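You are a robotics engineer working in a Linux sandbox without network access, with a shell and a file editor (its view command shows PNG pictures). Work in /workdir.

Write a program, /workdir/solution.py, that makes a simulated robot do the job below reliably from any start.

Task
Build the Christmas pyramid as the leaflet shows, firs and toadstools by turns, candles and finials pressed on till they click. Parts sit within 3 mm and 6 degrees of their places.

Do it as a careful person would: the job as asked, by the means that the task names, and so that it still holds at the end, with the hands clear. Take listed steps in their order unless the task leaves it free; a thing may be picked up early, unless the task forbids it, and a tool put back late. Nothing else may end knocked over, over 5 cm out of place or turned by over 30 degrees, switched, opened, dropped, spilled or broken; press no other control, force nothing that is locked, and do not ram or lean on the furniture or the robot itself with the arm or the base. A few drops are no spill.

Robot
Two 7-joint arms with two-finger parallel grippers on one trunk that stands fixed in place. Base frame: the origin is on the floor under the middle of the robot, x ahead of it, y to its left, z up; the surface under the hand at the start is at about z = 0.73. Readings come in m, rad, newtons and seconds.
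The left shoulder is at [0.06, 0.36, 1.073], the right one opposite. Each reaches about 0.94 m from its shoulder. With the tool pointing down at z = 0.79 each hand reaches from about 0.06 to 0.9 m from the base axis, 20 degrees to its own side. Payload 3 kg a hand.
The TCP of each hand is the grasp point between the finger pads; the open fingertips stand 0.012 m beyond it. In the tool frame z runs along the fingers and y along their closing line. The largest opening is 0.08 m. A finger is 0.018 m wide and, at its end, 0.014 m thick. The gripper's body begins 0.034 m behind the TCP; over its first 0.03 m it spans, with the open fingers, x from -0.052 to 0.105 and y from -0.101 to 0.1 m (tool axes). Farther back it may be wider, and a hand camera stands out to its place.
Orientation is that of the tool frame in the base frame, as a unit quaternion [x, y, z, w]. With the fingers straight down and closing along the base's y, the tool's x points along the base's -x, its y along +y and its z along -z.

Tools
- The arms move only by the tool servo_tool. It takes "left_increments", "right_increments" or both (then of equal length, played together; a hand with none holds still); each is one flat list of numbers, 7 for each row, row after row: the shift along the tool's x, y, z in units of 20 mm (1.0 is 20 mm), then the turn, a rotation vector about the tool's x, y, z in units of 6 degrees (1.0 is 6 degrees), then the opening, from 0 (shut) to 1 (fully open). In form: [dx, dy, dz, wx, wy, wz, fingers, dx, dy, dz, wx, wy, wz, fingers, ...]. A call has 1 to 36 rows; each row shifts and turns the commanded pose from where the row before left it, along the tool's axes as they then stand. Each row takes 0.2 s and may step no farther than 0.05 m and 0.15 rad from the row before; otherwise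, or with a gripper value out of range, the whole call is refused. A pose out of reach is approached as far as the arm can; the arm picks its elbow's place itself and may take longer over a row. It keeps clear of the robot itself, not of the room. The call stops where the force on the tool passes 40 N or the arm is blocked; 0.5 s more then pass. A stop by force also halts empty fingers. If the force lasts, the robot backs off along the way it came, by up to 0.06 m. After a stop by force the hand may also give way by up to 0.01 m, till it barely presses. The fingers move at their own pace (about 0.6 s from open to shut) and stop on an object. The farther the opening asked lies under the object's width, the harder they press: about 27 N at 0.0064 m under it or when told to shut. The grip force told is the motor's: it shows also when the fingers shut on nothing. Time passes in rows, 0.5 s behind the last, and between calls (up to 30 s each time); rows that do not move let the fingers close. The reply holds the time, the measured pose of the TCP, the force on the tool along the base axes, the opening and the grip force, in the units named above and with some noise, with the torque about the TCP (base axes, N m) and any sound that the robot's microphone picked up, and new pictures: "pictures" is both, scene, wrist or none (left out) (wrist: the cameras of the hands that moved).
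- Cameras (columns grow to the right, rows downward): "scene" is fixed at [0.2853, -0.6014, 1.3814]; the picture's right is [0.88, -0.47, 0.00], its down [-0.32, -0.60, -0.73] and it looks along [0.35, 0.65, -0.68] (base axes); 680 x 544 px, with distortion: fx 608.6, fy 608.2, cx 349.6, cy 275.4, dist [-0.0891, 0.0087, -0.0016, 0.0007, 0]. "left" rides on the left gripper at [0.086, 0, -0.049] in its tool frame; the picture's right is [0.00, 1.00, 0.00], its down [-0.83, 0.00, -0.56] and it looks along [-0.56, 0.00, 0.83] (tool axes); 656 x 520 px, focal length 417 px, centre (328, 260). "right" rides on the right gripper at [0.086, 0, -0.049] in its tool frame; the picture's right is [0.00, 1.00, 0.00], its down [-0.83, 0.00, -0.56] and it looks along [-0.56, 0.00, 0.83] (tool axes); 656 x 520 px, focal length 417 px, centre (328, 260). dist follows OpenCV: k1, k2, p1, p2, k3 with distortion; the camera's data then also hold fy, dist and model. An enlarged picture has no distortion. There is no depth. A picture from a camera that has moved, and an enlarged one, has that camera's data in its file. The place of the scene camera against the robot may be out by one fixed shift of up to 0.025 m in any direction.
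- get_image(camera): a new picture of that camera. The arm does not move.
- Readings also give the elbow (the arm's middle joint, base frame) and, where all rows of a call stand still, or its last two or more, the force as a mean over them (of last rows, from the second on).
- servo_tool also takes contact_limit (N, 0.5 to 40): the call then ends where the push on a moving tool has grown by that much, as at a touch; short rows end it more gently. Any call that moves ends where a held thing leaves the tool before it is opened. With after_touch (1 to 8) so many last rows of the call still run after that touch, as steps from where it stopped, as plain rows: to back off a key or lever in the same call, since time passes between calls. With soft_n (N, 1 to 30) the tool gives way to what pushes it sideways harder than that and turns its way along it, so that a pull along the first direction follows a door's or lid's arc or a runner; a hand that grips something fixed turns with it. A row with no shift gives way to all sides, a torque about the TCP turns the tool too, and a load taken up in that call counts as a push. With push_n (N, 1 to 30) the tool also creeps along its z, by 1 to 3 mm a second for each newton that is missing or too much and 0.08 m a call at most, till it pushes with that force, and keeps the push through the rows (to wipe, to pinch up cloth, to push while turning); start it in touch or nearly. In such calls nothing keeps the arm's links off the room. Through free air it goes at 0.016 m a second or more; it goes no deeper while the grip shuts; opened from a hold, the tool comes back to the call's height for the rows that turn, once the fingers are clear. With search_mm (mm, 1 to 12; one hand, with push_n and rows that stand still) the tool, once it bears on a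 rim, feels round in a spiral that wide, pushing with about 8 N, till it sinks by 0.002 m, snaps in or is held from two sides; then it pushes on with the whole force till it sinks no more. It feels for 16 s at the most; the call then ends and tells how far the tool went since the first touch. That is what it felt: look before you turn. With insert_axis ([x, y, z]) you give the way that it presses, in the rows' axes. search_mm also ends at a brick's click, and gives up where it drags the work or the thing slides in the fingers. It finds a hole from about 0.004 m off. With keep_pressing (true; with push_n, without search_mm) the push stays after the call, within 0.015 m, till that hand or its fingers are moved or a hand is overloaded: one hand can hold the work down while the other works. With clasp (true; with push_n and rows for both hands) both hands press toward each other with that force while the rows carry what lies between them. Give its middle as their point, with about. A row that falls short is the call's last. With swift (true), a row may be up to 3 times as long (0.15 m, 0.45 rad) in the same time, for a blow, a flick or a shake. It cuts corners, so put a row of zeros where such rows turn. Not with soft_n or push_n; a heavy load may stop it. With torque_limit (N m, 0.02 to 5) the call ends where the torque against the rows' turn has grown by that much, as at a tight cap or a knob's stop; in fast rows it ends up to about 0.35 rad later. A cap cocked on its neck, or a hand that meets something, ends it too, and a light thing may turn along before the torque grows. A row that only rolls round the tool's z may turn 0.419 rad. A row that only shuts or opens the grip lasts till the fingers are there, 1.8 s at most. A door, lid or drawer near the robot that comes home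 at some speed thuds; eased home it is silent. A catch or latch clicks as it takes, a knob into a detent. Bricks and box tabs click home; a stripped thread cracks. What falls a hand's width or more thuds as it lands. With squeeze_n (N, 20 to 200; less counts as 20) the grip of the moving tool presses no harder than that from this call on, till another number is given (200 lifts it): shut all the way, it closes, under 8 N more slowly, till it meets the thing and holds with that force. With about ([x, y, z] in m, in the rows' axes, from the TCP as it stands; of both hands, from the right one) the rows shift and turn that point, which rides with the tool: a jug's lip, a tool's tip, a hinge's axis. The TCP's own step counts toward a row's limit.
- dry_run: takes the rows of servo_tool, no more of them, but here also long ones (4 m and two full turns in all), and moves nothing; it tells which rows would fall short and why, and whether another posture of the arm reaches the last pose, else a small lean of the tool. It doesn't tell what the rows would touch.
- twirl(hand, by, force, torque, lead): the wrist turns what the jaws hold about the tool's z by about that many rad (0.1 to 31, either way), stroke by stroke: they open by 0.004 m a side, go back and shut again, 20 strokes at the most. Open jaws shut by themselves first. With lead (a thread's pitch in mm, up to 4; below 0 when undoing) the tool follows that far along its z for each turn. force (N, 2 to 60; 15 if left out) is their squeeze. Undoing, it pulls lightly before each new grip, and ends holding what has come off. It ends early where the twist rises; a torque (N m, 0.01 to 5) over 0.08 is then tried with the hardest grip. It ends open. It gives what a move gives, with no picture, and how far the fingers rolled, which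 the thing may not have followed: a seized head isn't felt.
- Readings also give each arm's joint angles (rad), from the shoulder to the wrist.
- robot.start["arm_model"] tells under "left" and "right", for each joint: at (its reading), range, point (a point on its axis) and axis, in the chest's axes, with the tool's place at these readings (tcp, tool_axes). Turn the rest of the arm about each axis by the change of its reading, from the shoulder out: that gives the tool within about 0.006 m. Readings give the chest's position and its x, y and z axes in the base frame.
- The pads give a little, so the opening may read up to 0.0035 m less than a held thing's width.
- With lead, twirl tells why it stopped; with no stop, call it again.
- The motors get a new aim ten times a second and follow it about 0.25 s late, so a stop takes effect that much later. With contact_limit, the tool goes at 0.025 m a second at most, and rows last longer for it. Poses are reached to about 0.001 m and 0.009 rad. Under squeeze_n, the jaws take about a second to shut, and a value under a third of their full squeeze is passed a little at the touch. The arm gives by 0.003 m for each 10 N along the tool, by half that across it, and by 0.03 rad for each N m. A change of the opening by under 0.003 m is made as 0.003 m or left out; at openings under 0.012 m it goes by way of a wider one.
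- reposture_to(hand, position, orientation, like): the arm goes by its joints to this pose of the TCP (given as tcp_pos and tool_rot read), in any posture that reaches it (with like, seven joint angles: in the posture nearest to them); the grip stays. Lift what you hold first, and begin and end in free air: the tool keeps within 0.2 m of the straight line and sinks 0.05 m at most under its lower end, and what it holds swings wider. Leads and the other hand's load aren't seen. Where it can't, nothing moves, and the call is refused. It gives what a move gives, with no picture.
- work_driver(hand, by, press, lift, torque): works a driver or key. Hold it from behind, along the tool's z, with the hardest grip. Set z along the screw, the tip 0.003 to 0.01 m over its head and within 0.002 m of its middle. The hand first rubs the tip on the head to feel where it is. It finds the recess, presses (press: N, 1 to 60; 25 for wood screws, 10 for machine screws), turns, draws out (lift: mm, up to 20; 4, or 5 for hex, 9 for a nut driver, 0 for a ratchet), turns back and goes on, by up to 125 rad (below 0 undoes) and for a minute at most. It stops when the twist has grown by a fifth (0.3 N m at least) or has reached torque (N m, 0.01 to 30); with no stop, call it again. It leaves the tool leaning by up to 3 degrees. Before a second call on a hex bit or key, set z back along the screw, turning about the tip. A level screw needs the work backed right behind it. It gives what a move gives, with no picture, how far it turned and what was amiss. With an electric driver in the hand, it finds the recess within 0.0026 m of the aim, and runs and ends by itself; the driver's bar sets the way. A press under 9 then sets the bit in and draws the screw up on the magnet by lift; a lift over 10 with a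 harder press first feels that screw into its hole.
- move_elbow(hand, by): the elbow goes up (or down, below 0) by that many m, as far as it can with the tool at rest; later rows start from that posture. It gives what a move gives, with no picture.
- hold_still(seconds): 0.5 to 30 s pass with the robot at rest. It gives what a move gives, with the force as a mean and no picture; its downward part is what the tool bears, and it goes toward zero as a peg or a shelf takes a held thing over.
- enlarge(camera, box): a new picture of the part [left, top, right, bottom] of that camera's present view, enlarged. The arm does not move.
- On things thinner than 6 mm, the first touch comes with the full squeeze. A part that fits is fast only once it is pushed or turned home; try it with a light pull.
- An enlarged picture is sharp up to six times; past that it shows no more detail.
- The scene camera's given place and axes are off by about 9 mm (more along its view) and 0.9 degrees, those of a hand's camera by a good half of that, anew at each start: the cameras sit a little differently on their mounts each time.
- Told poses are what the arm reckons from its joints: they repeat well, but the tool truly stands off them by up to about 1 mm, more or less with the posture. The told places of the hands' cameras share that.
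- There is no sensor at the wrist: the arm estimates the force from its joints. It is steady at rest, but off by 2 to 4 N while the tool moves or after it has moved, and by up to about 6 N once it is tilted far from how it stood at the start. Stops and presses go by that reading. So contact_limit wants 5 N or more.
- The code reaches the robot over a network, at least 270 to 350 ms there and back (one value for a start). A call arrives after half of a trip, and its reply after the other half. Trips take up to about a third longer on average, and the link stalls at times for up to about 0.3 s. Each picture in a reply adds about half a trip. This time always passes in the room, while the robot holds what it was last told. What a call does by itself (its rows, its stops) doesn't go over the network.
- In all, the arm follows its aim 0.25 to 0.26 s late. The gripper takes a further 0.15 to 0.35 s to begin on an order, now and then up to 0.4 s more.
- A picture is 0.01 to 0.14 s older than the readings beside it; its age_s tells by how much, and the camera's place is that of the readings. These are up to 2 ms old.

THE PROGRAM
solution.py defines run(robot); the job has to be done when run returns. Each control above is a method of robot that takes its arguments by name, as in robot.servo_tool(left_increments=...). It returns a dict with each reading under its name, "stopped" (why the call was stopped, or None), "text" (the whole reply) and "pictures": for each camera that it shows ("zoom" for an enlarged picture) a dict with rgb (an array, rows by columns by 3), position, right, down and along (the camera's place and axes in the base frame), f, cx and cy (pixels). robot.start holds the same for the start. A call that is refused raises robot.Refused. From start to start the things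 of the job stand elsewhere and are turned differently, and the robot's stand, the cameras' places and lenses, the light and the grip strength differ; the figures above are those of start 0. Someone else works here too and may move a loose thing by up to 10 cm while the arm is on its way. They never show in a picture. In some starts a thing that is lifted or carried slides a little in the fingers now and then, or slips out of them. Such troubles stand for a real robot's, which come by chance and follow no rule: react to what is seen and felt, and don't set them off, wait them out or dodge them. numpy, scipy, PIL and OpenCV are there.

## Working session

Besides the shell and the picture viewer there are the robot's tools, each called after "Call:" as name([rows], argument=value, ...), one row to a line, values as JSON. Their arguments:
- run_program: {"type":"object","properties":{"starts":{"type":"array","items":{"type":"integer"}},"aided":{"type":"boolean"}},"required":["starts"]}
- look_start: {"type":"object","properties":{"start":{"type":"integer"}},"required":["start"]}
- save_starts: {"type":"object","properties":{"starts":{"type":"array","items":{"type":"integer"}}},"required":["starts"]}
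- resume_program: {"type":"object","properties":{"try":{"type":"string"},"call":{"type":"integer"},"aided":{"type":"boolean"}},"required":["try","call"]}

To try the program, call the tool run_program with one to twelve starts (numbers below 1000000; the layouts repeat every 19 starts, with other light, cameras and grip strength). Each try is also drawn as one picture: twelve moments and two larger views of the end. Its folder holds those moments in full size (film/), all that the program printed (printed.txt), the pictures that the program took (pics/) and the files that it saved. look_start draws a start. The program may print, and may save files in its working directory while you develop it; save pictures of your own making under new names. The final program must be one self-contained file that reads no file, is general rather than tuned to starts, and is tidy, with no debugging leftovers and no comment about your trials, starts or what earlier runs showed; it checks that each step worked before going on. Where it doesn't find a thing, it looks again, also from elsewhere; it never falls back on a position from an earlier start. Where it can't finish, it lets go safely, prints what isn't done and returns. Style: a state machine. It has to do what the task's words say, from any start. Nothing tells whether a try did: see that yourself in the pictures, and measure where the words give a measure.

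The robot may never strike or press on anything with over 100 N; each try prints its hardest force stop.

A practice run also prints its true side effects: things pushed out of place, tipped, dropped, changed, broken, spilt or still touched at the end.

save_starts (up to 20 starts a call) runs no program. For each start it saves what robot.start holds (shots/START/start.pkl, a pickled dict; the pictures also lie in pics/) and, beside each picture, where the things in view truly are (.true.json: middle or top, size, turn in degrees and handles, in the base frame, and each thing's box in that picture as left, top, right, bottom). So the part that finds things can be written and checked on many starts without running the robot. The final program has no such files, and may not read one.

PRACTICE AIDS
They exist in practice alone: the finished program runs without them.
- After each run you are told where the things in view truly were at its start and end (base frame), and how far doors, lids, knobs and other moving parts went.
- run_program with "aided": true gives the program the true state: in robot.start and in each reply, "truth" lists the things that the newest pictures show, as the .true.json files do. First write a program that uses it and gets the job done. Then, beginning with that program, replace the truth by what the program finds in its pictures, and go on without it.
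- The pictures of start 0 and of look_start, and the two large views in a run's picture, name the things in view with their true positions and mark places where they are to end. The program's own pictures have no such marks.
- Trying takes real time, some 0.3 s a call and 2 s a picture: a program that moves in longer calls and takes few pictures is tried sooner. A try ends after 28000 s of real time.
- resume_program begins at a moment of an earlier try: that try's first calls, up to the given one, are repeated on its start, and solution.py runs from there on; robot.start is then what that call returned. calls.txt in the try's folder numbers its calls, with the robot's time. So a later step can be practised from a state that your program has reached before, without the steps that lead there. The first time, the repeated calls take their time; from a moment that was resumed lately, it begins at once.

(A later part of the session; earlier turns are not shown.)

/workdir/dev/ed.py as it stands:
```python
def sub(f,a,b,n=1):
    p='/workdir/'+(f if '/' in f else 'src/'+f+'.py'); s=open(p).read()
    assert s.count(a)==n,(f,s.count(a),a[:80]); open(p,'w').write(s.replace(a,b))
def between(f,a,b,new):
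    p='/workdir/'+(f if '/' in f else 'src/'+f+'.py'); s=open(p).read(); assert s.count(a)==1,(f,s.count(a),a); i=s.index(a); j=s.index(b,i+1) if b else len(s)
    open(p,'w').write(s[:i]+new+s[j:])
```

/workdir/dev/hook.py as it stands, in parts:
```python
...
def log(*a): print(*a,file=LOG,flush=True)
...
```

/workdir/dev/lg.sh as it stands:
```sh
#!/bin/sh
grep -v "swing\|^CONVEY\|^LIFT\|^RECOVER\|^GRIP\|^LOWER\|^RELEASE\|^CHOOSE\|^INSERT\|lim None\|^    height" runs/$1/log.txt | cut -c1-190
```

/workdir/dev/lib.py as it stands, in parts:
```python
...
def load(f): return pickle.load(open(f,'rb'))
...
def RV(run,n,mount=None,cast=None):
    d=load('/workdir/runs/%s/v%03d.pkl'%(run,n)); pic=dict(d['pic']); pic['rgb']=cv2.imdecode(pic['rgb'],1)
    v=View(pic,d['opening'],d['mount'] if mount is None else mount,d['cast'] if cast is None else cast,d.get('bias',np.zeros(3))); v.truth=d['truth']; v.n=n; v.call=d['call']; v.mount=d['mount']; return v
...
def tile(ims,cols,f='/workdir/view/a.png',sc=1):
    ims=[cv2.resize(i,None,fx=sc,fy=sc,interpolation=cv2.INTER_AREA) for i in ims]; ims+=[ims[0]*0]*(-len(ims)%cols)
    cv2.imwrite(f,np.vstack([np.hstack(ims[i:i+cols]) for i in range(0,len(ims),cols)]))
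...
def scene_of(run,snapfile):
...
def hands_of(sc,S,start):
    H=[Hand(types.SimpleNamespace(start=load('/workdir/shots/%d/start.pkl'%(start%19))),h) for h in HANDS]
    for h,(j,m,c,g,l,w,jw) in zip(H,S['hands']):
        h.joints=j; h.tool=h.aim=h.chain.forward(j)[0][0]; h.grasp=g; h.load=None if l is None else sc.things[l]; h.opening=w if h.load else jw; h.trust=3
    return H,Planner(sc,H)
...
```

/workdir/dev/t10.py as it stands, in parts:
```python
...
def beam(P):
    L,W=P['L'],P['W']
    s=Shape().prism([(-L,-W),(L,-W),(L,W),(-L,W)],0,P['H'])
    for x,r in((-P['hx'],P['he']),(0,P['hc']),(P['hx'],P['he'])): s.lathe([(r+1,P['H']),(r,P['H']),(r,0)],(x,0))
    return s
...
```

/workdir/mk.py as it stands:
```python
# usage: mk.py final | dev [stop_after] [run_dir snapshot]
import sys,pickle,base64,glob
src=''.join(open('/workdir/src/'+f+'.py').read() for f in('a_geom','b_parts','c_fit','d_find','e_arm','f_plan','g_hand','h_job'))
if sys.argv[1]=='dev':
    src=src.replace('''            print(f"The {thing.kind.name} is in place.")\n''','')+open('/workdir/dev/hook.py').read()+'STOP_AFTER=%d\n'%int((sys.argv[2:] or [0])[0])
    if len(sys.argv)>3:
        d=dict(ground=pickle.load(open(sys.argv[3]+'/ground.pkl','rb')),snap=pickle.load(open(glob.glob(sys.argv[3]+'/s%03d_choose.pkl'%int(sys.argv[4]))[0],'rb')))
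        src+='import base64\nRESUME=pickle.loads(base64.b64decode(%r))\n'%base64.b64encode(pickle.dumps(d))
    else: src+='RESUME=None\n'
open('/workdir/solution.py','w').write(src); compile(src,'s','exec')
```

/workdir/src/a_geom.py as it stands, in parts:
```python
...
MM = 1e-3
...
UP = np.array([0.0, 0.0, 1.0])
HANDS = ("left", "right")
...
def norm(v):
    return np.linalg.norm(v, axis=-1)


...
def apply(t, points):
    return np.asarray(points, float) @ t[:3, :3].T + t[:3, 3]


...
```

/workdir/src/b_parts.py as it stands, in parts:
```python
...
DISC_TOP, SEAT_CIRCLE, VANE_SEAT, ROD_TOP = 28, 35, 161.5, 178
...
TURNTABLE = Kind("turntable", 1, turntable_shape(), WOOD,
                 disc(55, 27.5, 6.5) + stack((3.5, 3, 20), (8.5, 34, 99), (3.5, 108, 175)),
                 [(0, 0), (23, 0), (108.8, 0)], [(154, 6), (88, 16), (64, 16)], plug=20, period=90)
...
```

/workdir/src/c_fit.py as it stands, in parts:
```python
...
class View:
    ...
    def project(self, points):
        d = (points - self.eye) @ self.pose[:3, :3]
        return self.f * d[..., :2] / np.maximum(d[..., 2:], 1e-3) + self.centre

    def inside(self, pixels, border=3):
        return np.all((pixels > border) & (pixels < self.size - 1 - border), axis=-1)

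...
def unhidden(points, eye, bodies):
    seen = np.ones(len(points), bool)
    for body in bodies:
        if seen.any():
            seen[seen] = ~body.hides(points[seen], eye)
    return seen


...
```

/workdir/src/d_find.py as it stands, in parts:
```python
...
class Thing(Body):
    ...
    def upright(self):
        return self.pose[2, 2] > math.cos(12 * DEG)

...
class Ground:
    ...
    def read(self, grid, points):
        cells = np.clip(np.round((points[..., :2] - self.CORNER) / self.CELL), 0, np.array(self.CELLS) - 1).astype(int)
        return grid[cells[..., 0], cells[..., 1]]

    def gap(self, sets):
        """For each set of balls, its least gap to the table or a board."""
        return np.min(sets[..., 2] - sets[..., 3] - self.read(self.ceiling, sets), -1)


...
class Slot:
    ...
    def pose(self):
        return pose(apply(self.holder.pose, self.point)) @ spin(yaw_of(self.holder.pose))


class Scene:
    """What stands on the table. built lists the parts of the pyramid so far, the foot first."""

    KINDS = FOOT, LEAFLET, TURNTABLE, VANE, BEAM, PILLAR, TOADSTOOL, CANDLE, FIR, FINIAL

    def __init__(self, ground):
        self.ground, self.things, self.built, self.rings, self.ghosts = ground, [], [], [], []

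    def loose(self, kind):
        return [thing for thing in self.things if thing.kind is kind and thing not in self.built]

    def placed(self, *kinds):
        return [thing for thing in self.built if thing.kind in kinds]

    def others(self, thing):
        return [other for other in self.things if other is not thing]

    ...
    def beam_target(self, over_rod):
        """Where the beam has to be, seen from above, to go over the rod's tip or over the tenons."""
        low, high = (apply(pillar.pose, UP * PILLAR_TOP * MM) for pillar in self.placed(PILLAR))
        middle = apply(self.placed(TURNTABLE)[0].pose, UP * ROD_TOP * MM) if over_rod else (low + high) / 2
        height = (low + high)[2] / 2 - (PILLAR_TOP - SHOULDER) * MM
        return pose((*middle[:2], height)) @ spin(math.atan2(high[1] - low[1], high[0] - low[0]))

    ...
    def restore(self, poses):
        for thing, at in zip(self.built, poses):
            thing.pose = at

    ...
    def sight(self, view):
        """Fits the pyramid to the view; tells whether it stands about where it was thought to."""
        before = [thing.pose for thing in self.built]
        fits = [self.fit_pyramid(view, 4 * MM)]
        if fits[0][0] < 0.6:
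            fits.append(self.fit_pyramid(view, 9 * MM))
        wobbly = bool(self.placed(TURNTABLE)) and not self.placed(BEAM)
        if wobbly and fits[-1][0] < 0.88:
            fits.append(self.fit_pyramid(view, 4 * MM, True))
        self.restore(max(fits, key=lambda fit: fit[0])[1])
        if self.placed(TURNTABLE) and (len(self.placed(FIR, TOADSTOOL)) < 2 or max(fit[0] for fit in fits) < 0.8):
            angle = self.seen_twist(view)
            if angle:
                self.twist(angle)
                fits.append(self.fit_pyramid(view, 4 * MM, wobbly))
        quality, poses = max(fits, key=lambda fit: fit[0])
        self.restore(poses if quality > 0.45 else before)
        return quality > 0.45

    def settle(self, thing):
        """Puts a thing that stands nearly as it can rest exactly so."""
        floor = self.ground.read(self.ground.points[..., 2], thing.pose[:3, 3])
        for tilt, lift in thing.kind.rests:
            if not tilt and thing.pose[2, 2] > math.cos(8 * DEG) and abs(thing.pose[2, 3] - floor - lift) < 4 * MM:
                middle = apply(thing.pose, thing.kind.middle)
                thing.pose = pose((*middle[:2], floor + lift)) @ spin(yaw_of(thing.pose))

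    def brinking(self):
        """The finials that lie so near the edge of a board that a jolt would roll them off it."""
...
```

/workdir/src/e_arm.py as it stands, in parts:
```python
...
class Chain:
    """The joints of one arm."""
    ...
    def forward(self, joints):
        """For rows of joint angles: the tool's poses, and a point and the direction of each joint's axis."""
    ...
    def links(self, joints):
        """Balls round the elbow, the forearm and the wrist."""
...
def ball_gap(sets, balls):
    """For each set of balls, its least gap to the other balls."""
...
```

View /workdir/view/a.png

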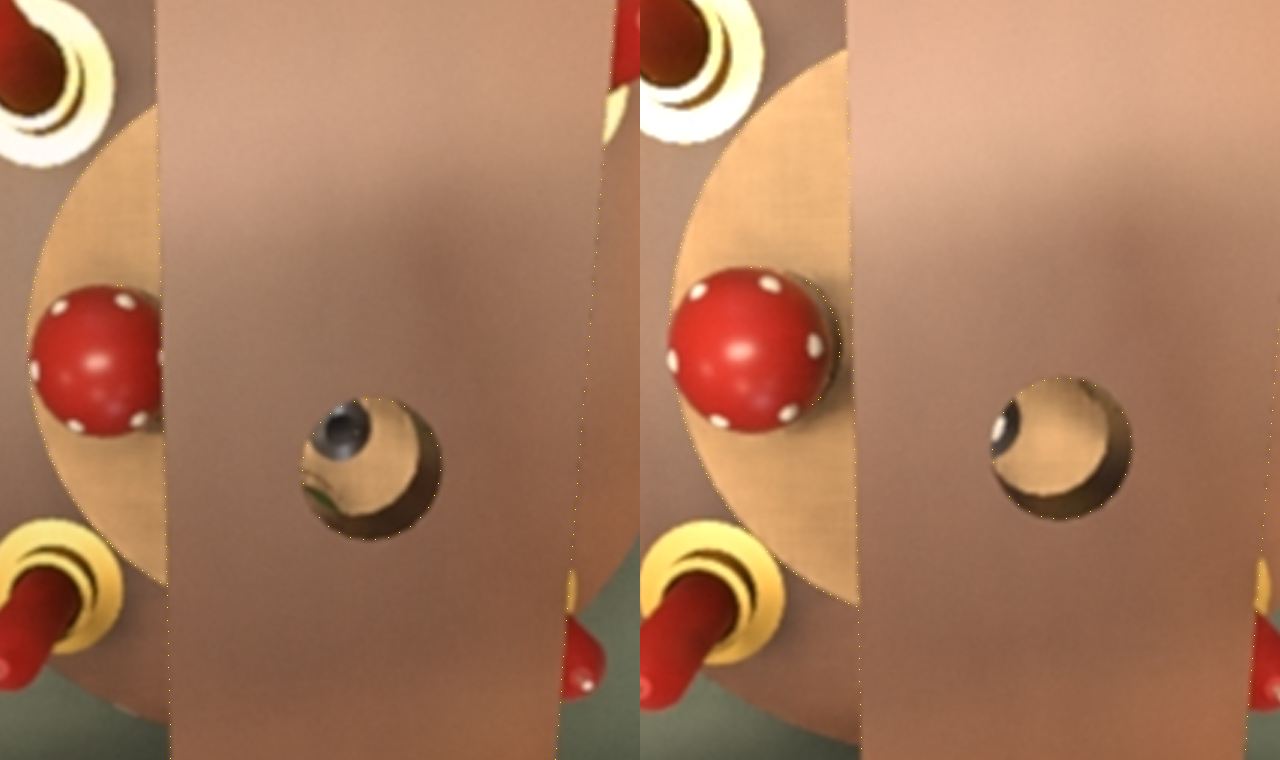

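```bash
cd /workdir && export OMP_NUM_THREADS=1 OPENBLAS_NUM_THREADS=1 && cat > dev/t55.py <<'E'
import re,glob,pickle,numpy as np
np.set_printoptions(precision=1,suppress=True,linewidth=170)
for run in sorted(glob.glob('/workdir/runs/01[4-9]_start*')+glob.glob('/workdir/runs/0[2-9]*_start*')):
    try: L=open(run+'/log.txt').read()
    except: continue
    i=L.find('plan beam'); j=L.find('plan pillar')
    if i<0 or j<0: continue
    def leans(s): return [(int(m.group(1)),np.array(m.group(2).split(),float)) for m in re.finditer(r'sight v(\d+) True.*tt lean \[(.*?)\]',s)]
    a,b=leans(L[j:i]),leans(L[i:])
    if not b: continue
    T=pickle.load(open(run+'/v%03d.pkl'%b[0][0],'rb'))['truth']; tt=[x for x in T if 'turntable' in x['name']][0]; ft=[x for x in T if 'foot' in x['name']][0]
    true=(np.array(tt['centre'])-ft['centre'])[:2]*2e3; med=np.median([x for _,x in a[-6:]],0)
    print(run[-11:],'true',true,tt['tilt'],'median',med,'sd',np.std([x for _,x in a[-6:]],0),'aim',b[0][1],b[1][1],'| err %.1f vs %.1f'%(np.linalg.norm(med-true),np.linalg.norm(b[1][1]-true)))
E
python3 dev/t55.py
```

```text
014_start20 true [0. 0.] 0 median [ 0.  -1.1] sd [0.1 0.1] aim [ 0.9 -1.2] [ 0.9 -1.1] | err 1.1 vs 1.4
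014_start26 true [0. 0.] 0 median [-0.1 -0.6] sd [0.5 0.1] aim [1.5 0.1] [1.5 0.1] | err 0.7 vs 1.5
014_start27 true [0. 0.] 0 median [0.1 0.3] sd [0.6 0.2] aim [ 1.1 -4.9] [ 1.1 -4.2] | err 0.4 vs 4.3
016_start38 true [0. 0.] 0 median [0.5 0.2] sd [0.3 0.1] aim [ 1.2 -0.5] [0.1 0.6] | err 0.5 vs 0.6
016_start40 true [0. 0.] 0 median [0.  0.2] sd [0.2 0.3] aim [-1.3 -0.1] [-1.6 -0.2] | err 0.2 vs 1.6
016_start42 true [0. 0.] 0 median [0.4 0.2] sd [0.5 0.1] aim [ 1.4 -0.7] [ 1.4 -0.5] | err 0.4 vs 1.5
016_start43 true [0. 0.] 0 median [-0.7  0.2] sd [0.3 0.3] aim [-1.6 -3.4] [ 0.1 -2.5] | err 0.7 vs 2.5
016_start47 true [0. 0.] 0 median [-0.7 -1.2] sd [0.4 1.3] aim [-1.  -1.9] [-2.9 -2.2] | err 1.4 vs 3.6
018_start48 true [0. 0.] 0 median [0.2 0.3] sd [0.3 0.2] aim [ 1.3 -0.1] [ 1.7 -1. ] | err 0.4 vs 2.0
018_start49 true [0. 0.] 0 median [-0.9 -0.4] sd [0.3 0.4] aim [-1.8 -4.9] [-4.   0.7] | err 1.0 vs 4.1
018_start52 true [0. 0.] 0 median [-0.8 -0.9] sd [0.2 0.3] aim [-0.8 -0.1] [-0.3  1.7] | err 1.2 vs 1.7
018_start54 true [0. 0.] 0 median [-0.6 -0.9] sd [0.3 0.1] aim [1.3 0.4] [1.4 0.7] | err 1.1 vs 1.6
018_start55 true [0. 0.] 0 median [ 0.  -0.3] sd [0.5 0.8] aim [1.5 0.6] [ 1.5 -1. ] | err 0.3 vs 1.8
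018_start56 true [0. 0.] 0 median [ 0.4 -1. ] sd [0.3 0.4] aim [ 0.4 -0.6] [ 0.6 -0.8] | err 1.1 vs 1.0
```

```bash
cd /workdir && export OMP_NUM_THREADS=1 OPENBLAS_NUM_THREADS=1 && python3 - <<'E'
exec(open('dev/ed.py').read())
sub('d_find','''    """What stands on the table. built lists the parts of the pyramid so far, the foot first."""
''','''    """What stands on the table. built lists the parts of the pyramid so far, the foot first.

    ghosts are points at which a part was looked for in vain, and sway is how far the rod's tip stands off the upright.
    """
''')
sub('d_find','''        self.ground, self.things, self.built, self.rings, self.ghosts = ground, [], [], [], []
''','''        self.ground, self.things, self.built, self.rings, self.ghosts = ground, [], [], [], []
        self.sway = np.zeros(3)
''')
sub('d_find','''        middle = apply(self.placed(TURNTABLE)[0].pose, UP * ROD_TOP * MM) if over_rod else (low + high) / 2
''','''        middle = self.placed(TURNTABLE)[0].pose[:3, 3] + self.sway if over_rod else (low + high) / 2
''')
sub('d_find','''        self.restore(poses if quality > 0.45 else before)
        return quality > 0.45
''','''        self.restore(poses if quality > 0.45 else before)
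        if wobbly and quality > 0.7:
            self.note_sway(view)
        return quality > 0.45

    def note_sway(self, view):
        """Keeps track of the rod's tip while it shows, since the beam will hide it from the hand that carries the beam."""
        turntable = self.placed(TURNTABLE)[0]
        tip = apply(turntable.pose, UP * ROD_TOP * MM)
        if view.inside(view.project(tip)) and unhidden(tip[None], view.eye, self.others(turntable) + view.screens)[0]:
            self.sway += ((tip - turntable.pose[:3, 3]) * (1, 1, 0) - self.sway) / 2
''')
E
python3 mk.py dev
```

```text
(no output)
```

Call:
run_program(starts=[67,72,73,57,59,63], aided=true)

```text
start 67: the program ran to its end; ended at 705 s after 271 calls; force stops 0; side effects: none; picture: runs/019_start67/film.png
truly, at the start (base frame, m): pyramid foot middle [0.767, 0.141, 0.752], turned -91.0 degrees; pyramid turntable middle [0.868, 0.396, 0.829], turned 50.0 degrees; little fir middle [0.671, 0.486, 0.768], turned -126.0 degrees; toadstool middle [0.71, 0.377, 0.761], turned 125.0 degrees; little fir middle [0.72, 0.435, 0.768], turned -90.0 degrees; toadstool middle [0.832, 0.273, 0.743], turned 177.0 degrees; cross beam middle [0.653, 0.363, 0.754], turned -96.0 degrees; turned pillar middle [0.71, -0.007, 0.814], turned -90.0 degrees; turned pillar middle [0.645, -0.006, 0.814], turned -90.0 degrees; vane wheel middle [0.802, -0.117, 0.774], turned -90.0 degrees; red finial middle [0.63, -0.057, 0.749], turned -149.0 degrees; red finial middle [0.622, -0.201, 0.749], turned -75.0 degrees; pyramid candle middle [0.691, -0.061, 0.775], turned -90.0 degrees; pyramid candle middle [0.69, -0.105, 0.775], turned -90.0 degrees; pyramid candle middle [0.69, -0.149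, 0.775], turned -90.0 degrees; pyramid candle middle [0.69, -0.193, 0.775], turned -90.0 degrees
truly, at the end (base frame, m): pyramid foot middle [0.693, 0.141, 0.752], turned -13.0 degrees; pyramid turntable middle [0.692, 0.141, 0.843], turned 97.0 degrees; little fir middle [0.665, 0.162, 0.81], turned -79.0 degrees; toadstool middle [0.671, 0.113, 0.803], turned 23.0 degrees; little fir middle [0.719, 0.119, 0.81], turned 168.0 degrees; toadstool middle [0.714, 0.167, 0.803], turned 131.0 degrees; cross beam middle [0.693, 0.141, 0.884], turned -13.0 degrees; turned pillar middle [0.763, 0.125, 0.829], turned -121.0 degrees; turned pillar middle [0.622, 0.157, 0.829], turned -75.0 degrees; vane wheel middle [0.692, 0.141, 0.94], turned -61.0 degrees; red finial middle [0.622, 0.157, 0.902], turned 154.0 degrees; red finial middle [0.763, 0.125, 0.902], turned -123.0 degrees; pyramid candle middle [0.628, 0.1, 0.791], turned -75.0 degrees; pyramid candle middle [0.757, 0.182, 0.791], turned -120.0 degrees; pyramid candle middle [0.652, 0.205, 0.791], turned -92.0 degrees; pyramid candle middle [0.733, 0.076, 0.791], turned -105.0 degrees
approach: the left arm was stopped: stopped (left hand): the arm was blocked (forearm on something outside); the commanded pose is now the measured one
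The pyramid is built.
sim 704 real 879 cpu 129 calls 271 views 95

start 72: the program ran to its end; ended at 842 s after 321 calls; force stops 0; side effects: none; picture: runs/019_start72/film.png
truly, at the start (base frame, m): pyramid foot middle [0.753, 0.07, 0.752], turned -6.0 degrees; pyramid turntable middle [0.793, 0.28, 0.829], turned -56.0 degrees; little fir middle [0.653, 0.397, 0.768], turned -129.0 degrees; toadstool middle [0.627, 0.255, 0.761], turned -86.0 degrees; little fir middle [0.661, 0.339, 0.768], turned -91.0 degrees; toadstool middle [0.597, 0.178, 0.743], turned -13.0 degrees; cross beam middle [0.803, 0.388, 0.746], turned 177.0 degrees; turned pillar middle [0.666, -0.107, 0.814], turned -89.0 degrees; turned pillar middle [0.601, -0.109, 0.814], turned -89.0 degrees; vane wheel middle [0.762, -0.215, 0.774], turned -89.0 degrees; red finial middle [0.538, -0.199, 0.739], turned 117.0 degrees; red finial middle [0.581, -0.299, 0.749], turned 123.0 degrees; pyramid candle middle [0.648, -0.163, 0.775], turned -89.0 degrees; pyramid candle middle [0.649, -0.207, 0.775], turned -89.0 degrees; pyramid candle middle [0.651, -0.251, 0.775], turned -89.0 degrees; pyramid candle middle [0.652, -0.294, 0.775], turned -89.0 degrees
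truly, at the end (base frame, m): pyramid foot middle [0.636, 0.042, 0.752], turned -7.0 degrees; pyramid turntable middle [0.636, 0.041, 0.843], turned -10.0 degrees; little fir middle [0.616, 0.07, 0.81], turned -66.0 degrees; toadstool middle [0.607, 0.021, 0.803], turned 112.0 degrees; little fir middle [0.656, 0.013, 0.81], turned 128.0 degrees; toadstool middle [0.664, 0.062, 0.804], turned -88.0 degrees; cross beam middle [0.636, 0.042, 0.884], turned 173.0 degrees; turned pillar middle [0.565, 0.051, 0.828], turned -86.0 degrees; turned pillar middle [0.708, 0.033, 0.828], turned -71.0 degrees; vane wheel middle [0.636, 0.041, 0.94], turned -54.0 degrees; red finial middle [0.565, 0.051, 0.902], turned 12.0 degrees; red finial middle [0.708, 0.033, 0.902], turned -66.0 degrees; pyramid candle middle [0.697, 0.089, 0.791], turned -133.0 degrees; pyramid candle middle [0.589, 0.102, 0.791], turned -14.0 degrees; pyramid candle middle [0.576, -0.005, 0.791], turned -118.0 degrees; pyramid candle middle [0.683, -0.018, 0.791], turned -17.0 degrees
lift: the turntable has left the fingers
approach: the fir lies 52 mm and 100 degrees off
aim: as the fir sits in the fingers, the hand cannot bring it home
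The pyramid is built.
sim 842 real 1030 cpu 158 calls 321 views 115

start 73: the program ran to its end; ended at 666 s after 260 calls; force stops 0; side effects: none; picture: runs/019_start73/film.png
truly, at the start (base frame, m): pyramid foot middle [0.811, 0.041, 0.752], turned -95.0 degrees; pyramid turntable middle [0.843, 0.312, 0.829], turned 61.0 degrees; little fir middle [0.784, 0.459, 0.758], turned 108.0 degrees; toadstool middle [0.716, 0.274, 0.761], turned -86.0 degrees; little fir middle [0.685, 0.398, 0.768], turned 30.0 degrees; toadstool middle [0.763, 0.196, 0.761], turned 162.0 degrees; cross beam middle [0.667, 0.268, 0.754], turned -90.0 degrees; turned pillar middle [0.719, -0.121, 0.814], turned -93.0 degrees; turned pillar middle [0.654, -0.118, 0.814], turned -93.0 degrees; vane wheel middle [0.807, -0.235, 0.774], turned -93.0 degrees; red finial middle [0.6, -0.169, 0.739], turned 116.0 degrees; red finial middle [0.633, -0.297, 0.749], turned -91.0 degrees; pyramid candle middle [0.697, -0.175, 0.775], turned -93.0 degrees; pyramid candle middle [0.695, -0.219, 0.775], turned -93.0 degrees; pyramid candle middle [0.693, -0.263, 0.775], turned -93.0 degrees; pyramid candle middle [0.691, -0.307, 0.775], turned -93.0 degrees
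truly, at the end (base frame, m): pyramid foot middle [0.687, 0.03, 0.752], turned 173.0 degrees; pyramid turntable middle [0.687, 0.03, 0.843], turned 132.0 degrees; little fir middle [0.652, 0.031, 0.81], turned 166.0 degrees; toadstool middle [0.689, 0.064, 0.803], turned -56.0 degrees; little fir middle [0.722, 0.028, 0.81], turned -16.0 degrees; toadstool middle [0.685, -0.005, 0.804], turned -21.0 degrees; cross beam middle [0.688, 0.03, 0.884], turned 173.0 degrees; turned pillar middle [0.759, 0.021, 0.828], turned -108.0 degrees; turned pillar middle [0.616, 0.039, 0.828], turned -92.0 degrees; vane wheel middle [0.687, 0.03, 0.94], turned -77.0 degrees; red finial middle [0.759, 0.021, 0.902], turned 167.0 degrees; red finial middle [0.616, 0.039, 0.902], turned 166.0 degrees; pyramid candle middle [0.641, 0.09, 0.791], turned -57.0 degrees; pyramid candle middle [0.748, 0.077, 0.791], turned -139.0 degrees; pyramid candle middle [0.734, -0.03, 0.791], turned -19.0 degrees; pyramid candle middle [0.627, -0.017, 0.791], turned -63.0 degrees
check: the vane wheel is not home: 2.8 mm and 0.4 degrees off
The pyramid is built.
sim 666 real 856 cpu 119 calls 260 views 95

start 57: the program ran to its end; ended at 641 s after 255 calls; force stops 0; side effects: none; picture: runs/019_start57/film.png
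truly, at the start (base frame, m): pyramid foot middle [0.605, 0.054, 0.752], turned 105.0 degrees; pyramid turntable middle [0.72, 0.29, 0.829], turned -90.0 degrees; little fir middle [0.626, 0.451, 0.758], turned 28.0 degrees; toadstool middle [0.62, 0.285, 0.761], turned -90.0 degrees; little fir middle [0.62, 0.335, 0.768], turned -90.0 degrees; toadstool middle [0.62, 0.235, 0.761], turned -90.0 degrees; cross beam middle [0.535, 0.275, 0.754], turned -80.0 degrees; turned pillar middle [0.61, -0.115, 0.814], turned -90.0 degrees; turned pillar middle [0.545, -0.115, 0.814], turned -90.0 degrees; vane wheel middle [0.703, -0.225, 0.774], turned -90.0 degrees; red finial middle [0.53, -0.206, 0.749], turned 11.0 degrees; red finial middle [0.557, -0.348, 0.739], turned 114.0 degrees; pyramid candle middle [0.591, -0.17, 0.775], turned -90.0 degrees; pyramid candle middle [0.591, -0.214, 0.775], turned -90.0 degrees; pyramid candle middle [0.591, -0.258, 0.775], turned -90.0 degrees; pyramid candle middle [0.591, -0.302, 0.775], turned -90.0 degrees
truly, at the end (base frame, m): pyramid foot middle [0.59, 0.031, 0.752], turned 170.0 degrees; pyramid turntable middle [0.59, 0.031, 0.843], turned -106.0 degrees; little fir middle [0.56, 0.015, 0.81], turned 117.0 degrees; toadstool middle [0.574, 0.062, 0.803], turned 0.0 degrees; little fir middle [0.621, 0.048, 0.81], turned -120.0 degrees; toadstool middle [0.607, 0.001, 0.804], turned 165.0 degrees; cross beam middle [0.59, 0.031, 0.884], turned -10.0 degrees; turned pillar middle [0.661, 0.019, 0.829], turned -105.0 degrees; turned pillar middle [0.519, 0.044, 0.829], turned -90.0 degrees; vane wheel middle [0.59, 0.032, 0.94], turned -60.0 degrees; red finial middle [0.661, 0.019, 0.902], turned 70.0 degrees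; red finial middle [0.519, 0.044, 0.902], turned 109.0 degrees; pyramid candle middle [0.546, 0.094, 0.791], turned -45.0 degrees; pyramid candle middle [0.653, 0.075, 0.791], turned -133.0 degrees; pyramid candle middle [0.634, -0.031, 0.791], turned -17.0 degrees; pyramid candle middle [0.527, -0.012, 0.791], turned -61.0 degrees
The pyramid is built.
sim 641 real 810 cpu 121 calls 255 views 92

start 59: the program ran to its end; ended at 658 s after 256 calls; force stops 0; side effects: none; picture: runs/019_start59/film.png
truly, at the start (base frame, m): pyramid foot middle [0.778, 0.012, 0.752], turned -16.0 degrees; pyramid turntable middle [0.793, 0.246, 0.829], turned -1.0 degrees; little fir middle [0.705, 0.442, 0.739], turned -2.0 degrees; toadstool middle [0.67, 0.235, 0.761], turned -90.0 degrees; little fir middle [0.67, 0.285, 0.768], turned -90.0 degrees; toadstool middle [0.629, 0.124, 0.743], turned -2.0 degrees; cross beam middle [0.605, 0.26, 0.754], turned -90.0 degrees; turned pillar middle [0.682, -0.172, 0.814], turned -89.0 degrees; turned pillar middle [0.617, -0.173, 0.814], turned -89.0 degrees; vane wheel middle [0.777, -0.281, 0.774], turned -89.0 degrees; red finial middle [0.615, -0.25, 0.751], turned -89.0 degrees; red finial middle [0.61, -0.371, 0.749], turned -45.0 degrees; pyramid candle middle [0.664, -0.228, 0.775], turned -89.0 degrees; pyramid candle middle [0.664, -0.272, 0.775], turned -89.0 degrees; pyramid candle middle [0.665, -0.316, 0.775], turned -89.0 degrees; pyramid candle middle [0.666, -0.36, 0.775], turned -89.0 degrees
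truly, at the end (base frame, m): pyramid foot middle [0.639, -0.028, 0.752], turned -9.0 degrees; pyramid turntable middle [0.639, -0.028, 0.843], turned 91.0 degrees; little fir middle [0.663, -0.004, 0.81], turned -146.0 degrees; toadstool middle [0.664, -0.053, 0.804], turned 135.0 degrees; little fir middle [0.615, -0.054, 0.81], turned 75.0 degrees; toadstool middle [0.614, -0.005, 0.803], turned -12.0 degrees; cross beam middle [0.639, -0.028, 0.884], turned 171.0 degrees; turned pillar middle [0.711, -0.04, 0.828], turned -74.0 degrees; turned pillar middle [0.568, -0.017, 0.828], turned -90.0 degrees; vane wheel middle [0.639, -0.028, 0.94], turned -75.0 degrees; red finial middle [0.568, -0.017, 0.902], turned -44.0 degrees; pyramid candle middle [0.594, 0.034, 0.791], turned -63.0 degrees; pyramid candle middle [0.701, 0.017, 0.791], turned -161.0 degrees; pyramid candle middle [0.577, -0.073, 0.791], turned -119.0 degrees; pyramid candle middle [0.684, -0.09, 0.791], turned -29.0 degrees
The pyramid is built.
sim 658 real 842 cpu 124 calls 256 views 92

start 63: the program ran to its end; ended at 699 s after 267 calls; force stops 0; side effects: none; picture: runs/019_start63/film.png
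truly, at the start (base frame, m): pyramid foot middle [0.759, 0.187, 0.752], turned -87.0 degrees; pyramid turntable middle [0.824, 0.395, 0.829], turned 84.0 degrees; little fir middle [0.706, 0.609, 0.758], turned 11.0 degrees; toadstool middle [0.737, 0.436, 0.761], turned -91.0 degrees; little fir middle [0.737, 0.486, 0.768], turned -91.0 degrees; toadstool middle [0.736, 0.386, 0.761], turned -91.0 degrees; cross beam middle [0.672, 0.462, 0.754], turned -91.0 degrees; turned pillar middle [0.71, 0.035, 0.814], turned -90.0 degrees; turned pillar middle [0.645, 0.035, 0.814], turned -90.0 degrees; vane wheel middle [0.803, -0.075, 0.774], turned -90.0 degrees; red finial middle [0.628, -0.007, 0.749], turned -39.0 degrees; red finial middle [0.641, -0.19, 0.739], turned 96.0 degrees; pyramid candle middle [0.691, -0.02, 0.775], turned -90.0 degrees; pyramid candle middle [0.691, -0.064, 0.775], turned -90.0 degrees; pyramid candle middle [0.691, -0.108, 0.775], turned -90.0 degrees; pyramid candle middle [0.691, -0.152, 0.775], turned -90.0 degrees
truly, at the end (base frame, m): pyramid foot middle [0.688, 0.191, 0.752], turned -9.0 degrees; pyramid turntable middle [0.689, 0.192, 0.843], turned 70.0 degrees; little fir middle [0.657, 0.177, 0.81], turned 102.0 degrees; toadstool middle [0.674, 0.223, 0.803], turned -30.0 degrees; little fir middle [0.721, 0.207, 0.81], turned -135.0 degrees; toadstool middle [0.703, 0.16, 0.804], turned -14.0 degrees; cross beam middle [0.689, 0.191, 0.884], turned -9.0 degrees; turned pillar middle [0.76, 0.18, 0.829], turned -60.0 degrees; turned pillar middle [0.618, 0.203, 0.829], turned -60.0 degrees; vane wheel middle [0.69, 0.192, 0.941], turned -61.0 degrees; red finial middle [0.759, 0.18, 0.902], turned 83.0 degrees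; red finial middle [0.618, 0.203, 0.902], turned -102.0 degrees; pyramid candle middle [0.644, 0.253, 0.791], turned -29.0 degrees; pyramid candle middle [0.75, 0.236, 0.791], turned -118.0 degrees; pyramid candle middle [0.733, 0.129, 0.791], turned -7.0 degrees; pyramid candle middle [0.626, 0.147, 0.791], turned -60.0 degrees
The pyramid is built.
sim 699 real 912 cpu 142 calls 267 views 96
```

```bash
cd /workdir && grep -n "blocked" -B14 -A14 runs/019_start67/log.txt | cut -c1-200 | head -70
```

```text
270-LOWER t=284 call 102 view 47
271-   #103 servo l rows 13 lim 8 -> z 180.5 F [-1.3, 0.4, -2.1] open 18.3  
272-GRIP t=288 call 103 view 47
273-   #104 servo l rows 1 lim None -> z 180.7 F [-1.2, 0.4, -1.9] open 5.9  
274-TWIST t=289 call 104 view 47
275-   #105 servo l rows 36 lim None -> z 180.8 F [-2.5, 4.5, 2.4] open 5.9  
276-   #106 servo l rows 6 lim None -> z 181.2 F [0.0, 4.6, 1.4] open 6.0  
277-   #107 servo l rows 1 lim None -> z 179.8 F [-1.3, 1.1, -2.4] open 17.9  
278-   #108 servo l rows 8 lim None -> z 236.3 F [-2.1, 0.3, -1.9] open 17.9  
279-    sight v48 True q 0.86 [1.  1.  0.1] err [-0.8  0.4 -0.7] tilt 0/0 z0 0 tt lean [-5.1 -5.3] yaw 97
280-CHOOSE t=303 call 108 view 48
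281-  plan toadstool left cost 1.7 twist 0 slot tilts 22/60 low at [-8.1  0.  28.5] open 39
282-APPROACH t=303 call 108 view 48
283-   #109 swing l [723.7 167.4 965.4] qerr 0.01 open 17.9 
284:   #110 swing l [831.5 265.7 804. ] qerr 0.02 open 17.9 stopped (left hand): the arm was blocked (forearm on something outside); the commanded pose is now the measured one
285:  TROUBLE the left arm was stopped: stopped (left hand): the arm was blocked (forearm on something outside); the commanded pose is now the measured one
286-RECOVER t=309 call 110 view 48
287-CHOOSE t=309 call 110 view 48
288-  plan toadstool left cost 1.8 twist 0 slot tilts 7/75 up at [-5.9  0.  27.8] open 39
289-APPROACH t=309 call 110 view 48
290-   #111 swing l [833.2 266.8 800. ] qerr 0.01 open 17.9 
291-   #112 servo l rows 1 lim None -> z 70.3 F [-2.7, 0.2, -1.1] open 39.0  ['stops so far: 1']
292-    confirm toadstool v[49] score 0.95 moved [-0.9  2.5 -0.7] 
293-   toadstool err [ 0.4  1.5 -0.6] tilt 81/82 z0 -9
294-LOWER t=315 call 112 view 49
295-   #113 servo l rows 12 lim 8 -> z 20.0 F [0.0, -0.4, -2.8] open 39.0  ['stops so far: 1']
296-GRIP t=319 call 113 view 49
297-   #114 servo l rows 1 lim None -> z 19.9 F [0.0, -0.5, -2.9] open 25.6  ['stops so far: 1']
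298-LIFT t=320 call 114 view 49
299-   #115 servo l rows 6 lim None -> z 69.4 F [-1.1, 0.1, -2.0] open 25.6  ['stops so far: 1']
```

```bash
cd /workdir && cat src/e_arm.py; sh dev/lg.sh 019_start67 | grep "plan\|TROUBLE" | head -30
```

```text
# ------------------------------------------------------------------ the arms' geometry

class Chain:
    """The joints of one arm."""

    EASY = np.array([0.0, 0.3, 0.0, 1.9, 0.0, 1.2, -0.8])

    def __init__(self, start, hand):
        model = start["arm_model"][hand]
        chest = pose(start["chest position"], Rotation.from_matrix(np.array(start["chest axes"]).T).as_matrix())
        self.zero = np.array(model["at"])
        self.low, self.high = (np.array(model["range"]) + (0.14, -0.14)).T
        self.low[3] = 0.72
        self.points = apply(chest, model["point"])
        self.axes = unit(model["axis"]) @ chest[:3, :3].T
        self.cross = np.array([np.cross(np.eye(3), axis) for axis in self.axes])
        self.tool = chest @ pose(model["tcp"], Rotation.from_matrix(np.array(model["tool_axes"]).T).as_matrix())
        self.samples = np.random.default_rng(0).uniform((-1.2, -0.6, -0.7, 0.9, -1.9, -0.4, -3.5),
                                                        (1.2, 1.3, 0.7, 2.7, 1.9, 2.4, 1.9), (12000, 7))
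        tools = self.forward(self.samples)[0]
        self.samples = self.samples[(np.abs(tools[:, 2, 3] - 0.92) < 0.25) & (tools[:, 0, 3] > 0.25)]
        self.features = self.describe(self.forward(self.samples)[0])

    @staticmethod
    def describe(tools):
        return np.hstack([tools[:, :3, 3] * 4, tools[:, :3, 0], tools[:, :3, 2]]).astype(np.float32)

    def forward(self, joints):
        """For rows of joint angles: the tool's poses, and a point and the direction of each joint's axis."""
        joints = np.atleast_2d(joints)
        moved = np.tile(np.eye(4), (len(joints), 1, 1))
        points, axes = np.empty((2, len(joints), 7, 3))
        for i, cross in enumerate(self.cross):
            rot = moved[:, :3, :3]
            points[:, i], axes[:, i] = rot @ self.points[i] + moved[:, :3, 3], rot @ self.axes[i]
            angle = (joints[:, i] - self.zero[i])[:, None, None]
            moved[:, :3, :3] = rot @ (np.eye(3) + np.sin(angle) * cross + (1 - np.cos(angle)) * (cross @ cross))
            moved[:, :3, 3] = points[:, i] - moved[:, :3, :3] @ self.points[i]
        return moved @ self.tool, points, axes

    def solve(self, targets, seeds=None):
        """Joint angles for the tool's poses, and which were reached. From seeds, the joints move least."""
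        targets = np.reshape(targets, (-1, 4, 4))
        if seeds is None:
            nearness = self.describe(targets) @ self.features.T - np.sum(self.features ** 2, 1) / 2
            joints, easing = self.samples[np.argmax(nearness, 1)], np.r_[np.full(14, 0.3), np.zeros(8)]
        else:
            joints, easing = np.array(np.broadcast_to(seeds, (len(targets), 7))), np.zeros(12)
        for ease in easing:
            tools, points, axes = self.forward(joints)
            error = np.hstack([targets[:, :3, 3] - tools[:, :3, 3],
                               np.cross(tools[:, :3, :3], targets[:, :3, :3], axis=1).sum(2) * 0.15])
            across = np.concatenate([np.cross(axes, tools[:, None, :3, 3] - points), axes * 0.3], 2)
            free = np.where((joints <= self.low) | (joints >= self.high), 0.05, 1.0)[:, :, None]
            jacobian = np.swapaxes(across, 1, 2)
            drift = -ease * self.strain(joints)[1][:, :, None]
            step = drift + across * free @ np.linalg.solve(jacobian @ (across * free) + np.eye(6) * 1e-4,
                                                           error[:, :, None] - jacobian @ drift)
            step = step[:, :, 0] / np.maximum(1, np.abs(step).max(1) / 0.4)
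            joints = np.clip(joints + step, self.low, self.high)
        return joints, norm(error) < 0.3 * MM

    def strain(self, joints):
        """How awkward postures are, and the slope of that."""
        weights = np.array([0.1, 0, 0.5, 0, 0.1, 0, 0.02])
        under, over = np.maximum(self.low + 0.35 - joints, 0), np.maximum(joints - self.high + 0.35, 0)
        cost = np.sum(weights * (joints - self.EASY) ** 2 / 2 + 4 * (under ** 2 + over ** 2) / 2, -1)
        return cost, weights * (joints - self.EASY) + 4 * (over - under)

    def links(self, joints):
        """Balls round the elbow, the forearm and the wrist."""
        tools, points, _ = self.forward(joints)
        head = tools[:, :3, 3] - tools[:, :3, 2] * 0.205
        line = [points[:, 3] + (points[:, 5] - points[:, 3]) * share for share in np.linspace(0, 1, 7)]
        middles = np.stack(line + [(points[:, 5] + head) / 2, head], 1)
        return np.concatenate([middles, np.broadcast_to([[0.08]] * 7 + [[0.07]] * 2, (len(tools), 9, 1))], 2)


def hand_boxes(opening):
    """The +y half of a hand as rounded boxes in the tool's frame, with room to spare: middles, halves, radii."""
    o = opening / 2 / MM
    rows = np.array([(-7, 7, o + 2, o + 12, -5, 10, 3), (-8, 8, o + 5, o + 18, -14, -5, 3.5),
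                     (-9, 9, o + 10, o + 24, -34, -14, 4), (-27, 27, -1, 97, -100, -39, 8),
                     (-40, 40, -1, 92, -160, -105, 10), (-51, 0, -1, 17, -80, -44, 4),
                     (40, 75, -1, 1, -82, -66, 12), (83, 91, -1, 5, -62, -54, 18)]) * MM
    low, high = rows[:, 0:6:2], rows[:, 1:6:2]
    return (low + high) / 2, (high - low) / 2, rows[:, 6]


def hand_gap(tools, opening, balls, first_box=0):
    """For each of the tool's poses, the least gap between the hand and the balls."""
    gap = np.full(len(tools), 0.1)
    if len(tools) and len(balls):
        low, high = tools[:, :3, 3].min(0) - 0.2, tools[:, :3, 3].max(0) + 0.2
        balls = balls[np.all((balls[:, :3] > low) & (balls[:, :3] < high), 1)].astype(np.float32)
        local = (balls[:, :3] - tools[:, None, :3, 3].astype(np.float32)) @ tools[:, :3, :3].astype(np.float32)
        x, y, z = local[..., 0], np.abs(local[..., 1]), local[..., 2]
        for middle, half, radius in list(zip(*(part.astype(np.float32) for part in hand_boxes(opening))))[first_box:]:
            squares = sum(np.maximum(np.abs(v - m) - h, 0) ** 2 for v, m, h in zip((x, y, z), middle, half))
            gap = np.minimum(gap, np.min(np.sqrt(squares) - balls[:, 3], 1, initial=1) - radius)
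    return gap


def hand_corners(opening):
    """Balls at the corners of the hand's boxes and along the fingertips' outer edges, in the tool's frame."""
    middles, halves, radii = hand_boxes(opening)
    signs = np.array(list(itertools.product((-1, 1), repeat=3)))
    half = np.column_stack([(middles[:, None] + halves[:, None] * signs).reshape(-1, 3), np.repeat(radii, 8)])
    half = np.vstack([half, np.array([(x, opening / 2 / MM + 13, 10, 3) for x in (-7, -2.3, 2.3, 7)]) * MM])
    return np.vstack([half, half * (1, -1, 1, 1)])


def carried(poses, balls):
    """The balls as they stand at each of the poses."""
    middles = balls[:, :3] @ np.swapaxes(poses[..., :3, :3], -1, -2) + poses[..., None, :3, 3]
    return np.concatenate([middles, np.broadcast_to(balls[:, 3:], middles.shape[:-1] + (1,))], -1)


def ball_gap(sets, balls):
    """For each set of balls, its least gap to the other balls."""
    gap = np.full(len(sets), 0.1)
    if sets.size and len(balls):
        reach = sets[..., 3].max() + balls[:, 3].max() + 0.03
        low, high = sets[..., :3].min((0, 1)) - reach, sets[..., :3].max((0, 1)) + reach
        balls = balls[np.all((balls[:, :3] > low) & (balls[:, :3] < high), 1)]
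        squares = np.sum(sets[..., :3] ** 2, -1)[..., None] + np.sum(balls[:, :3] ** 2, 1) - 2 * sets[..., :3] @ balls[:, :3].T
        gap = np.min(np.sqrt(np.maximum(squares, 0)) - balls[:, 3] - sets[..., 3:], (1, 2), initial=0.1)
    return gap


def tool_frame(bearing, tilt, camera_up=False):
    """The fingers lean by tilt from straight down toward the bearing; the camera is behind them, or else ahead."""
    way = heading(bearing)
    z = math.sin(tilt) * way - math.cos(tilt) * UP
    x = (math.cos(tilt) * way + math.sin(tilt) * UP) * (1 if camera_up else -1)
    return np.column_stack([x, np.cross(z, x), z])
  plan foot left cost 0.2 twist 0 spot tilts 0/0 low at [ 0.  0. 38.] open 28
  plan finial right cost 6.2 twist 0 spot tilts 25/0 low at [-8.5  0.  11.5] open 35
  plan turntable left cost 0.2 twist 0 slot tilts 15/15 low at [ -0.8   0.  156.9] open 18
  plan fir left cost 1.1 twist 0 slot tilts 30/30 low at [-1.5  0.  23.6] open 37
  plan toadstool left cost 1.0 twist 0 slot tilts 30/30 low at [-4.5  0.  29.6] open 39
  plan turntable left cost 1.4 twist -45 spot tilts 2/2 low at [  0.   0. 157.] open 18
  plan fir left cost 1.3 twist 0 slot tilts 30/30 low at [-1.5  0.  23.6] open 37
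  plan turntable left cost 1.7 twist -225 spot tilts 2/2 up at [  0.   0. 157.] open 18
  plan toadstool left cost 1.7 twist 0 slot tilts 22/60 low at [-8.1  0.  28.5] open 39
  TROUBLE the left arm was stopped: stopped (left hand): the arm was blocked (forearm on something outside); the commanded pose is now the measured one
  plan toadstool left cost 1.8 twist 0 slot tilts 7/75 up at [-5.9  0.  27.8] open 39
  plan pillar left cost 0.2 twist 0 slot tilts 0/0 low at [  0.   0. 120.] open 31
  plan pillar left cost 0.1 twist 0 slot tilts 0/0 low at [  0.   0. 120.] open 31
  plan candle left cost 0.3 twist 0 slot tilts 15/15 up at [-0.8  0.  55.9] open 26
  plan candle left cost 0.3 twist 0 slot tilts 15/15 low at [-0.8  0.  55.9] open 26
  plan candle left cost 0.4 twist 0 slot tilts 30/30 low at [-1.5  0.  55.6] open 26
  plan candle right cost 0.5 twist 0 slot tilts 30/30 low at [-1.5  0.  55.6] open 26
  plan beam left cost 0.3 twist 0 slot tilts 15/15 up at [-30.8   0.   14.9] open 38
  plan finial right cost 2.7 twist 0 slot tilts 1/90 up at [-8.5  0.  13.5] open 31
  plan finial right cost 3.0 twist 0 slot tilts 2/90 up at [-8.5  0.  15.5] open 31
  plan vane wheel right cost 0.2 twist 0 slot tilts 15/15 low at [-0.8  0.  38.9] open 32
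```

```bash
cd /workdir && export OMP_NUM_THREADS=1 OPENBLAS_NUM_THREADS=1 && ls runs/019_start67/film; python3 - <<'E'
exec(open('/workdir/dev/lib.py').read())
run='019_start67'
for s in ('s108_approach','s110_recover','s112_lower'):
    sc,S=scene_of(run,s); H,P=hands_of(sc,S,67); h=H[0]
    print(s,'joints',np.round(h.joints,2).tolist()); L=h.chain.links(h.joints)[0]
    tools,pts,axes=h.chain.forward(h.joints)
    if s=='s110_recover':
        print('links',L*1e3); print('points',pts[0]*1e3); print('axes',axes[0]*10); print('tool',tools[0][:3]*np.array([10,10,10,1e3]))
    for t in sc.things:
        g=[ball_gap(b[None,None],t.balls)[0] for b in L]
        if min(g)<0.06: print(t.kind.name,t.pose[:3,3]*1e3,np.array(g)*1e3)
    print('ground',[round(1e3*sc.ground.gap(b[None,None])[0]) for b in L])
for n in (47,48,49): print([(x['centre'],x['tilt'],x['yaw']) for x in RV(run,n).truth if 'turntable' in x['name'] or 'foot' in x['name']])
E
```

```text
00_0s.png
01_29s.png
02_83s.png
03_114s.png
04_149s.png
05_190s.png
06_230s.png
07_297s.png
08_373s.png
09_465s.png
10_575s.png
11_705s.png
s108_approach joints [-0.25, 0.57, 0.72, 1.7, -0.47, 1.03, -2.68]
ground [495, 473, 451, 428, 406, 384, 362, 371, 371]
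s110_recover joints [0.24, 1.14, -0.08, 0.96, -0.34, 1.1, -1.11]
links [[ 374.2  289.6 1128.2   80. ]
 [ 435.2  278.2 1107.6   80. ]
 [ 496.2  266.7 1086.9   80. ]
 [ 557.3  255.3 1066.3   80. ]
 [ 618.3  243.8 1045.6   80. ]
 [ 679.4  232.4 1025.    80. ]
 [ 740.4  220.9 1004.3   80. ]
 [ 781.6  206.   999.4   70. ]
 [ 822.7  191.   994.5   70. ]]
points [[  60.1  359.9 1072.7]
 [  60.1  359.9 1072.7]
 [ 339.7  291.7 1203.2]
 [ 374.2  289.6 1128.2]
 [ 740.4  220.9 1004.3]
 [ 740.4  220.9 1004.3]
 [ 827.3  229.   896.7]]
axes [[  0.    0.  -10. ]
 [  2.4   9.7   0. ]
 [ -8.8   2.2  -4.1]
 [  2.1   9.8   0.7]
 [ -8.5   1.4   5.1]
 [  3.6   8.7   3.5]
 [ -0.4  -3.6   9.3]]
tool [[ -0.9   9.9   0.4 831.6]
 [  9.3   0.7   3.6 265.2]
 [  3.6   0.7  -9.3 803.6]]
turntable [691.2 141.4 753.3] [100.  100.  100.  100.   89.7  53.1  42.7  64.5 100. ]
ground [318, 298, 277, 256, 236, 215, 194, 199, 194]
s112_lower joints [0.31, 1.17, -0.3, 0.94, 0.19, 1.08, 1.73]
ground [314, 295, 275, 256, 237, 217, 198, 206, 205]
[([0.689, 0.14, 0.752], 0, -10.0), ([0.688, 0.143, 0.843], 2, -41.0)]
[([0.692, 0.141, 0.752], 0, -13.0), ([0.69, 0.138, 0.843], 2, 97.0)]
[([0.692, 0.141, 0.752], 0, -13.0), ([0.69, 0.138, 0.843], 2, 97.0)]
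```

```bash
cd /workdir && export OMP_NUM_THREADS=1 OPENBLAS_NUM_THREADS=1 && python3 - <<'E'
exec(open('/workdir/dev/lib.py').read())
ims=[]
for st in (10,0):
    S=load('shots/%d/start.pkl'%st); p=S['pictures']['scene']; im=cv2.resize(np.array(p['rgb'])[:,:,::-1],None,fx=1.5,fy=1.5).copy()
    R=np.array([p['right'],p['down'],p['along']])
    def pr(x):
        d=R@(x-np.array(p['position'])); u=d[:2]/d[2]; r2=u@u; u=u*(1+p['dist'][0]*r2+p['dist'][1]*r2*r2); return (u*p['f']+(p['cx'],p['cy']))*1.5,p['f']/d[2]*1.5
    for h in HANDS:
        c=Chain(S,h); q=np.array(S[h+'_joint angles']); L=c.links(q)[0]; _,pts,ax=c.forward(q)
        for b in L:
            u,s=pr(b[:3]); cv2.circle(im,tuple(u.astype(int)),int(b[3]*s),(0,255,255),1)
        for sg,col in ((1,(0,255,0)),(-1,(0,0,255))):
            u,s=pr(pts[0,5]+ax[0,5]*sg*0.085); cv2.circle(im,tuple(u.astype(int)),int(0.05*s),col,1)
        print(h,ax[0,5])
    ims.append(im[:,:760])
tile(ims,2)
E
```

```text
left [-0.  1. -0.]Traceback (most recent call last):
  File "<stdin>", line 11, in <module>
cv2.error: OpenCV(4.12.0) :-1: error: (-5:Bad argument) in function 'circle'
> Overload resolution failed:
>  - Can't parse 'center'. Sequence item with index 0 has a wrong type
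>  - Can't parse 'center'. Sequence item with index 0 has a wrong type
```

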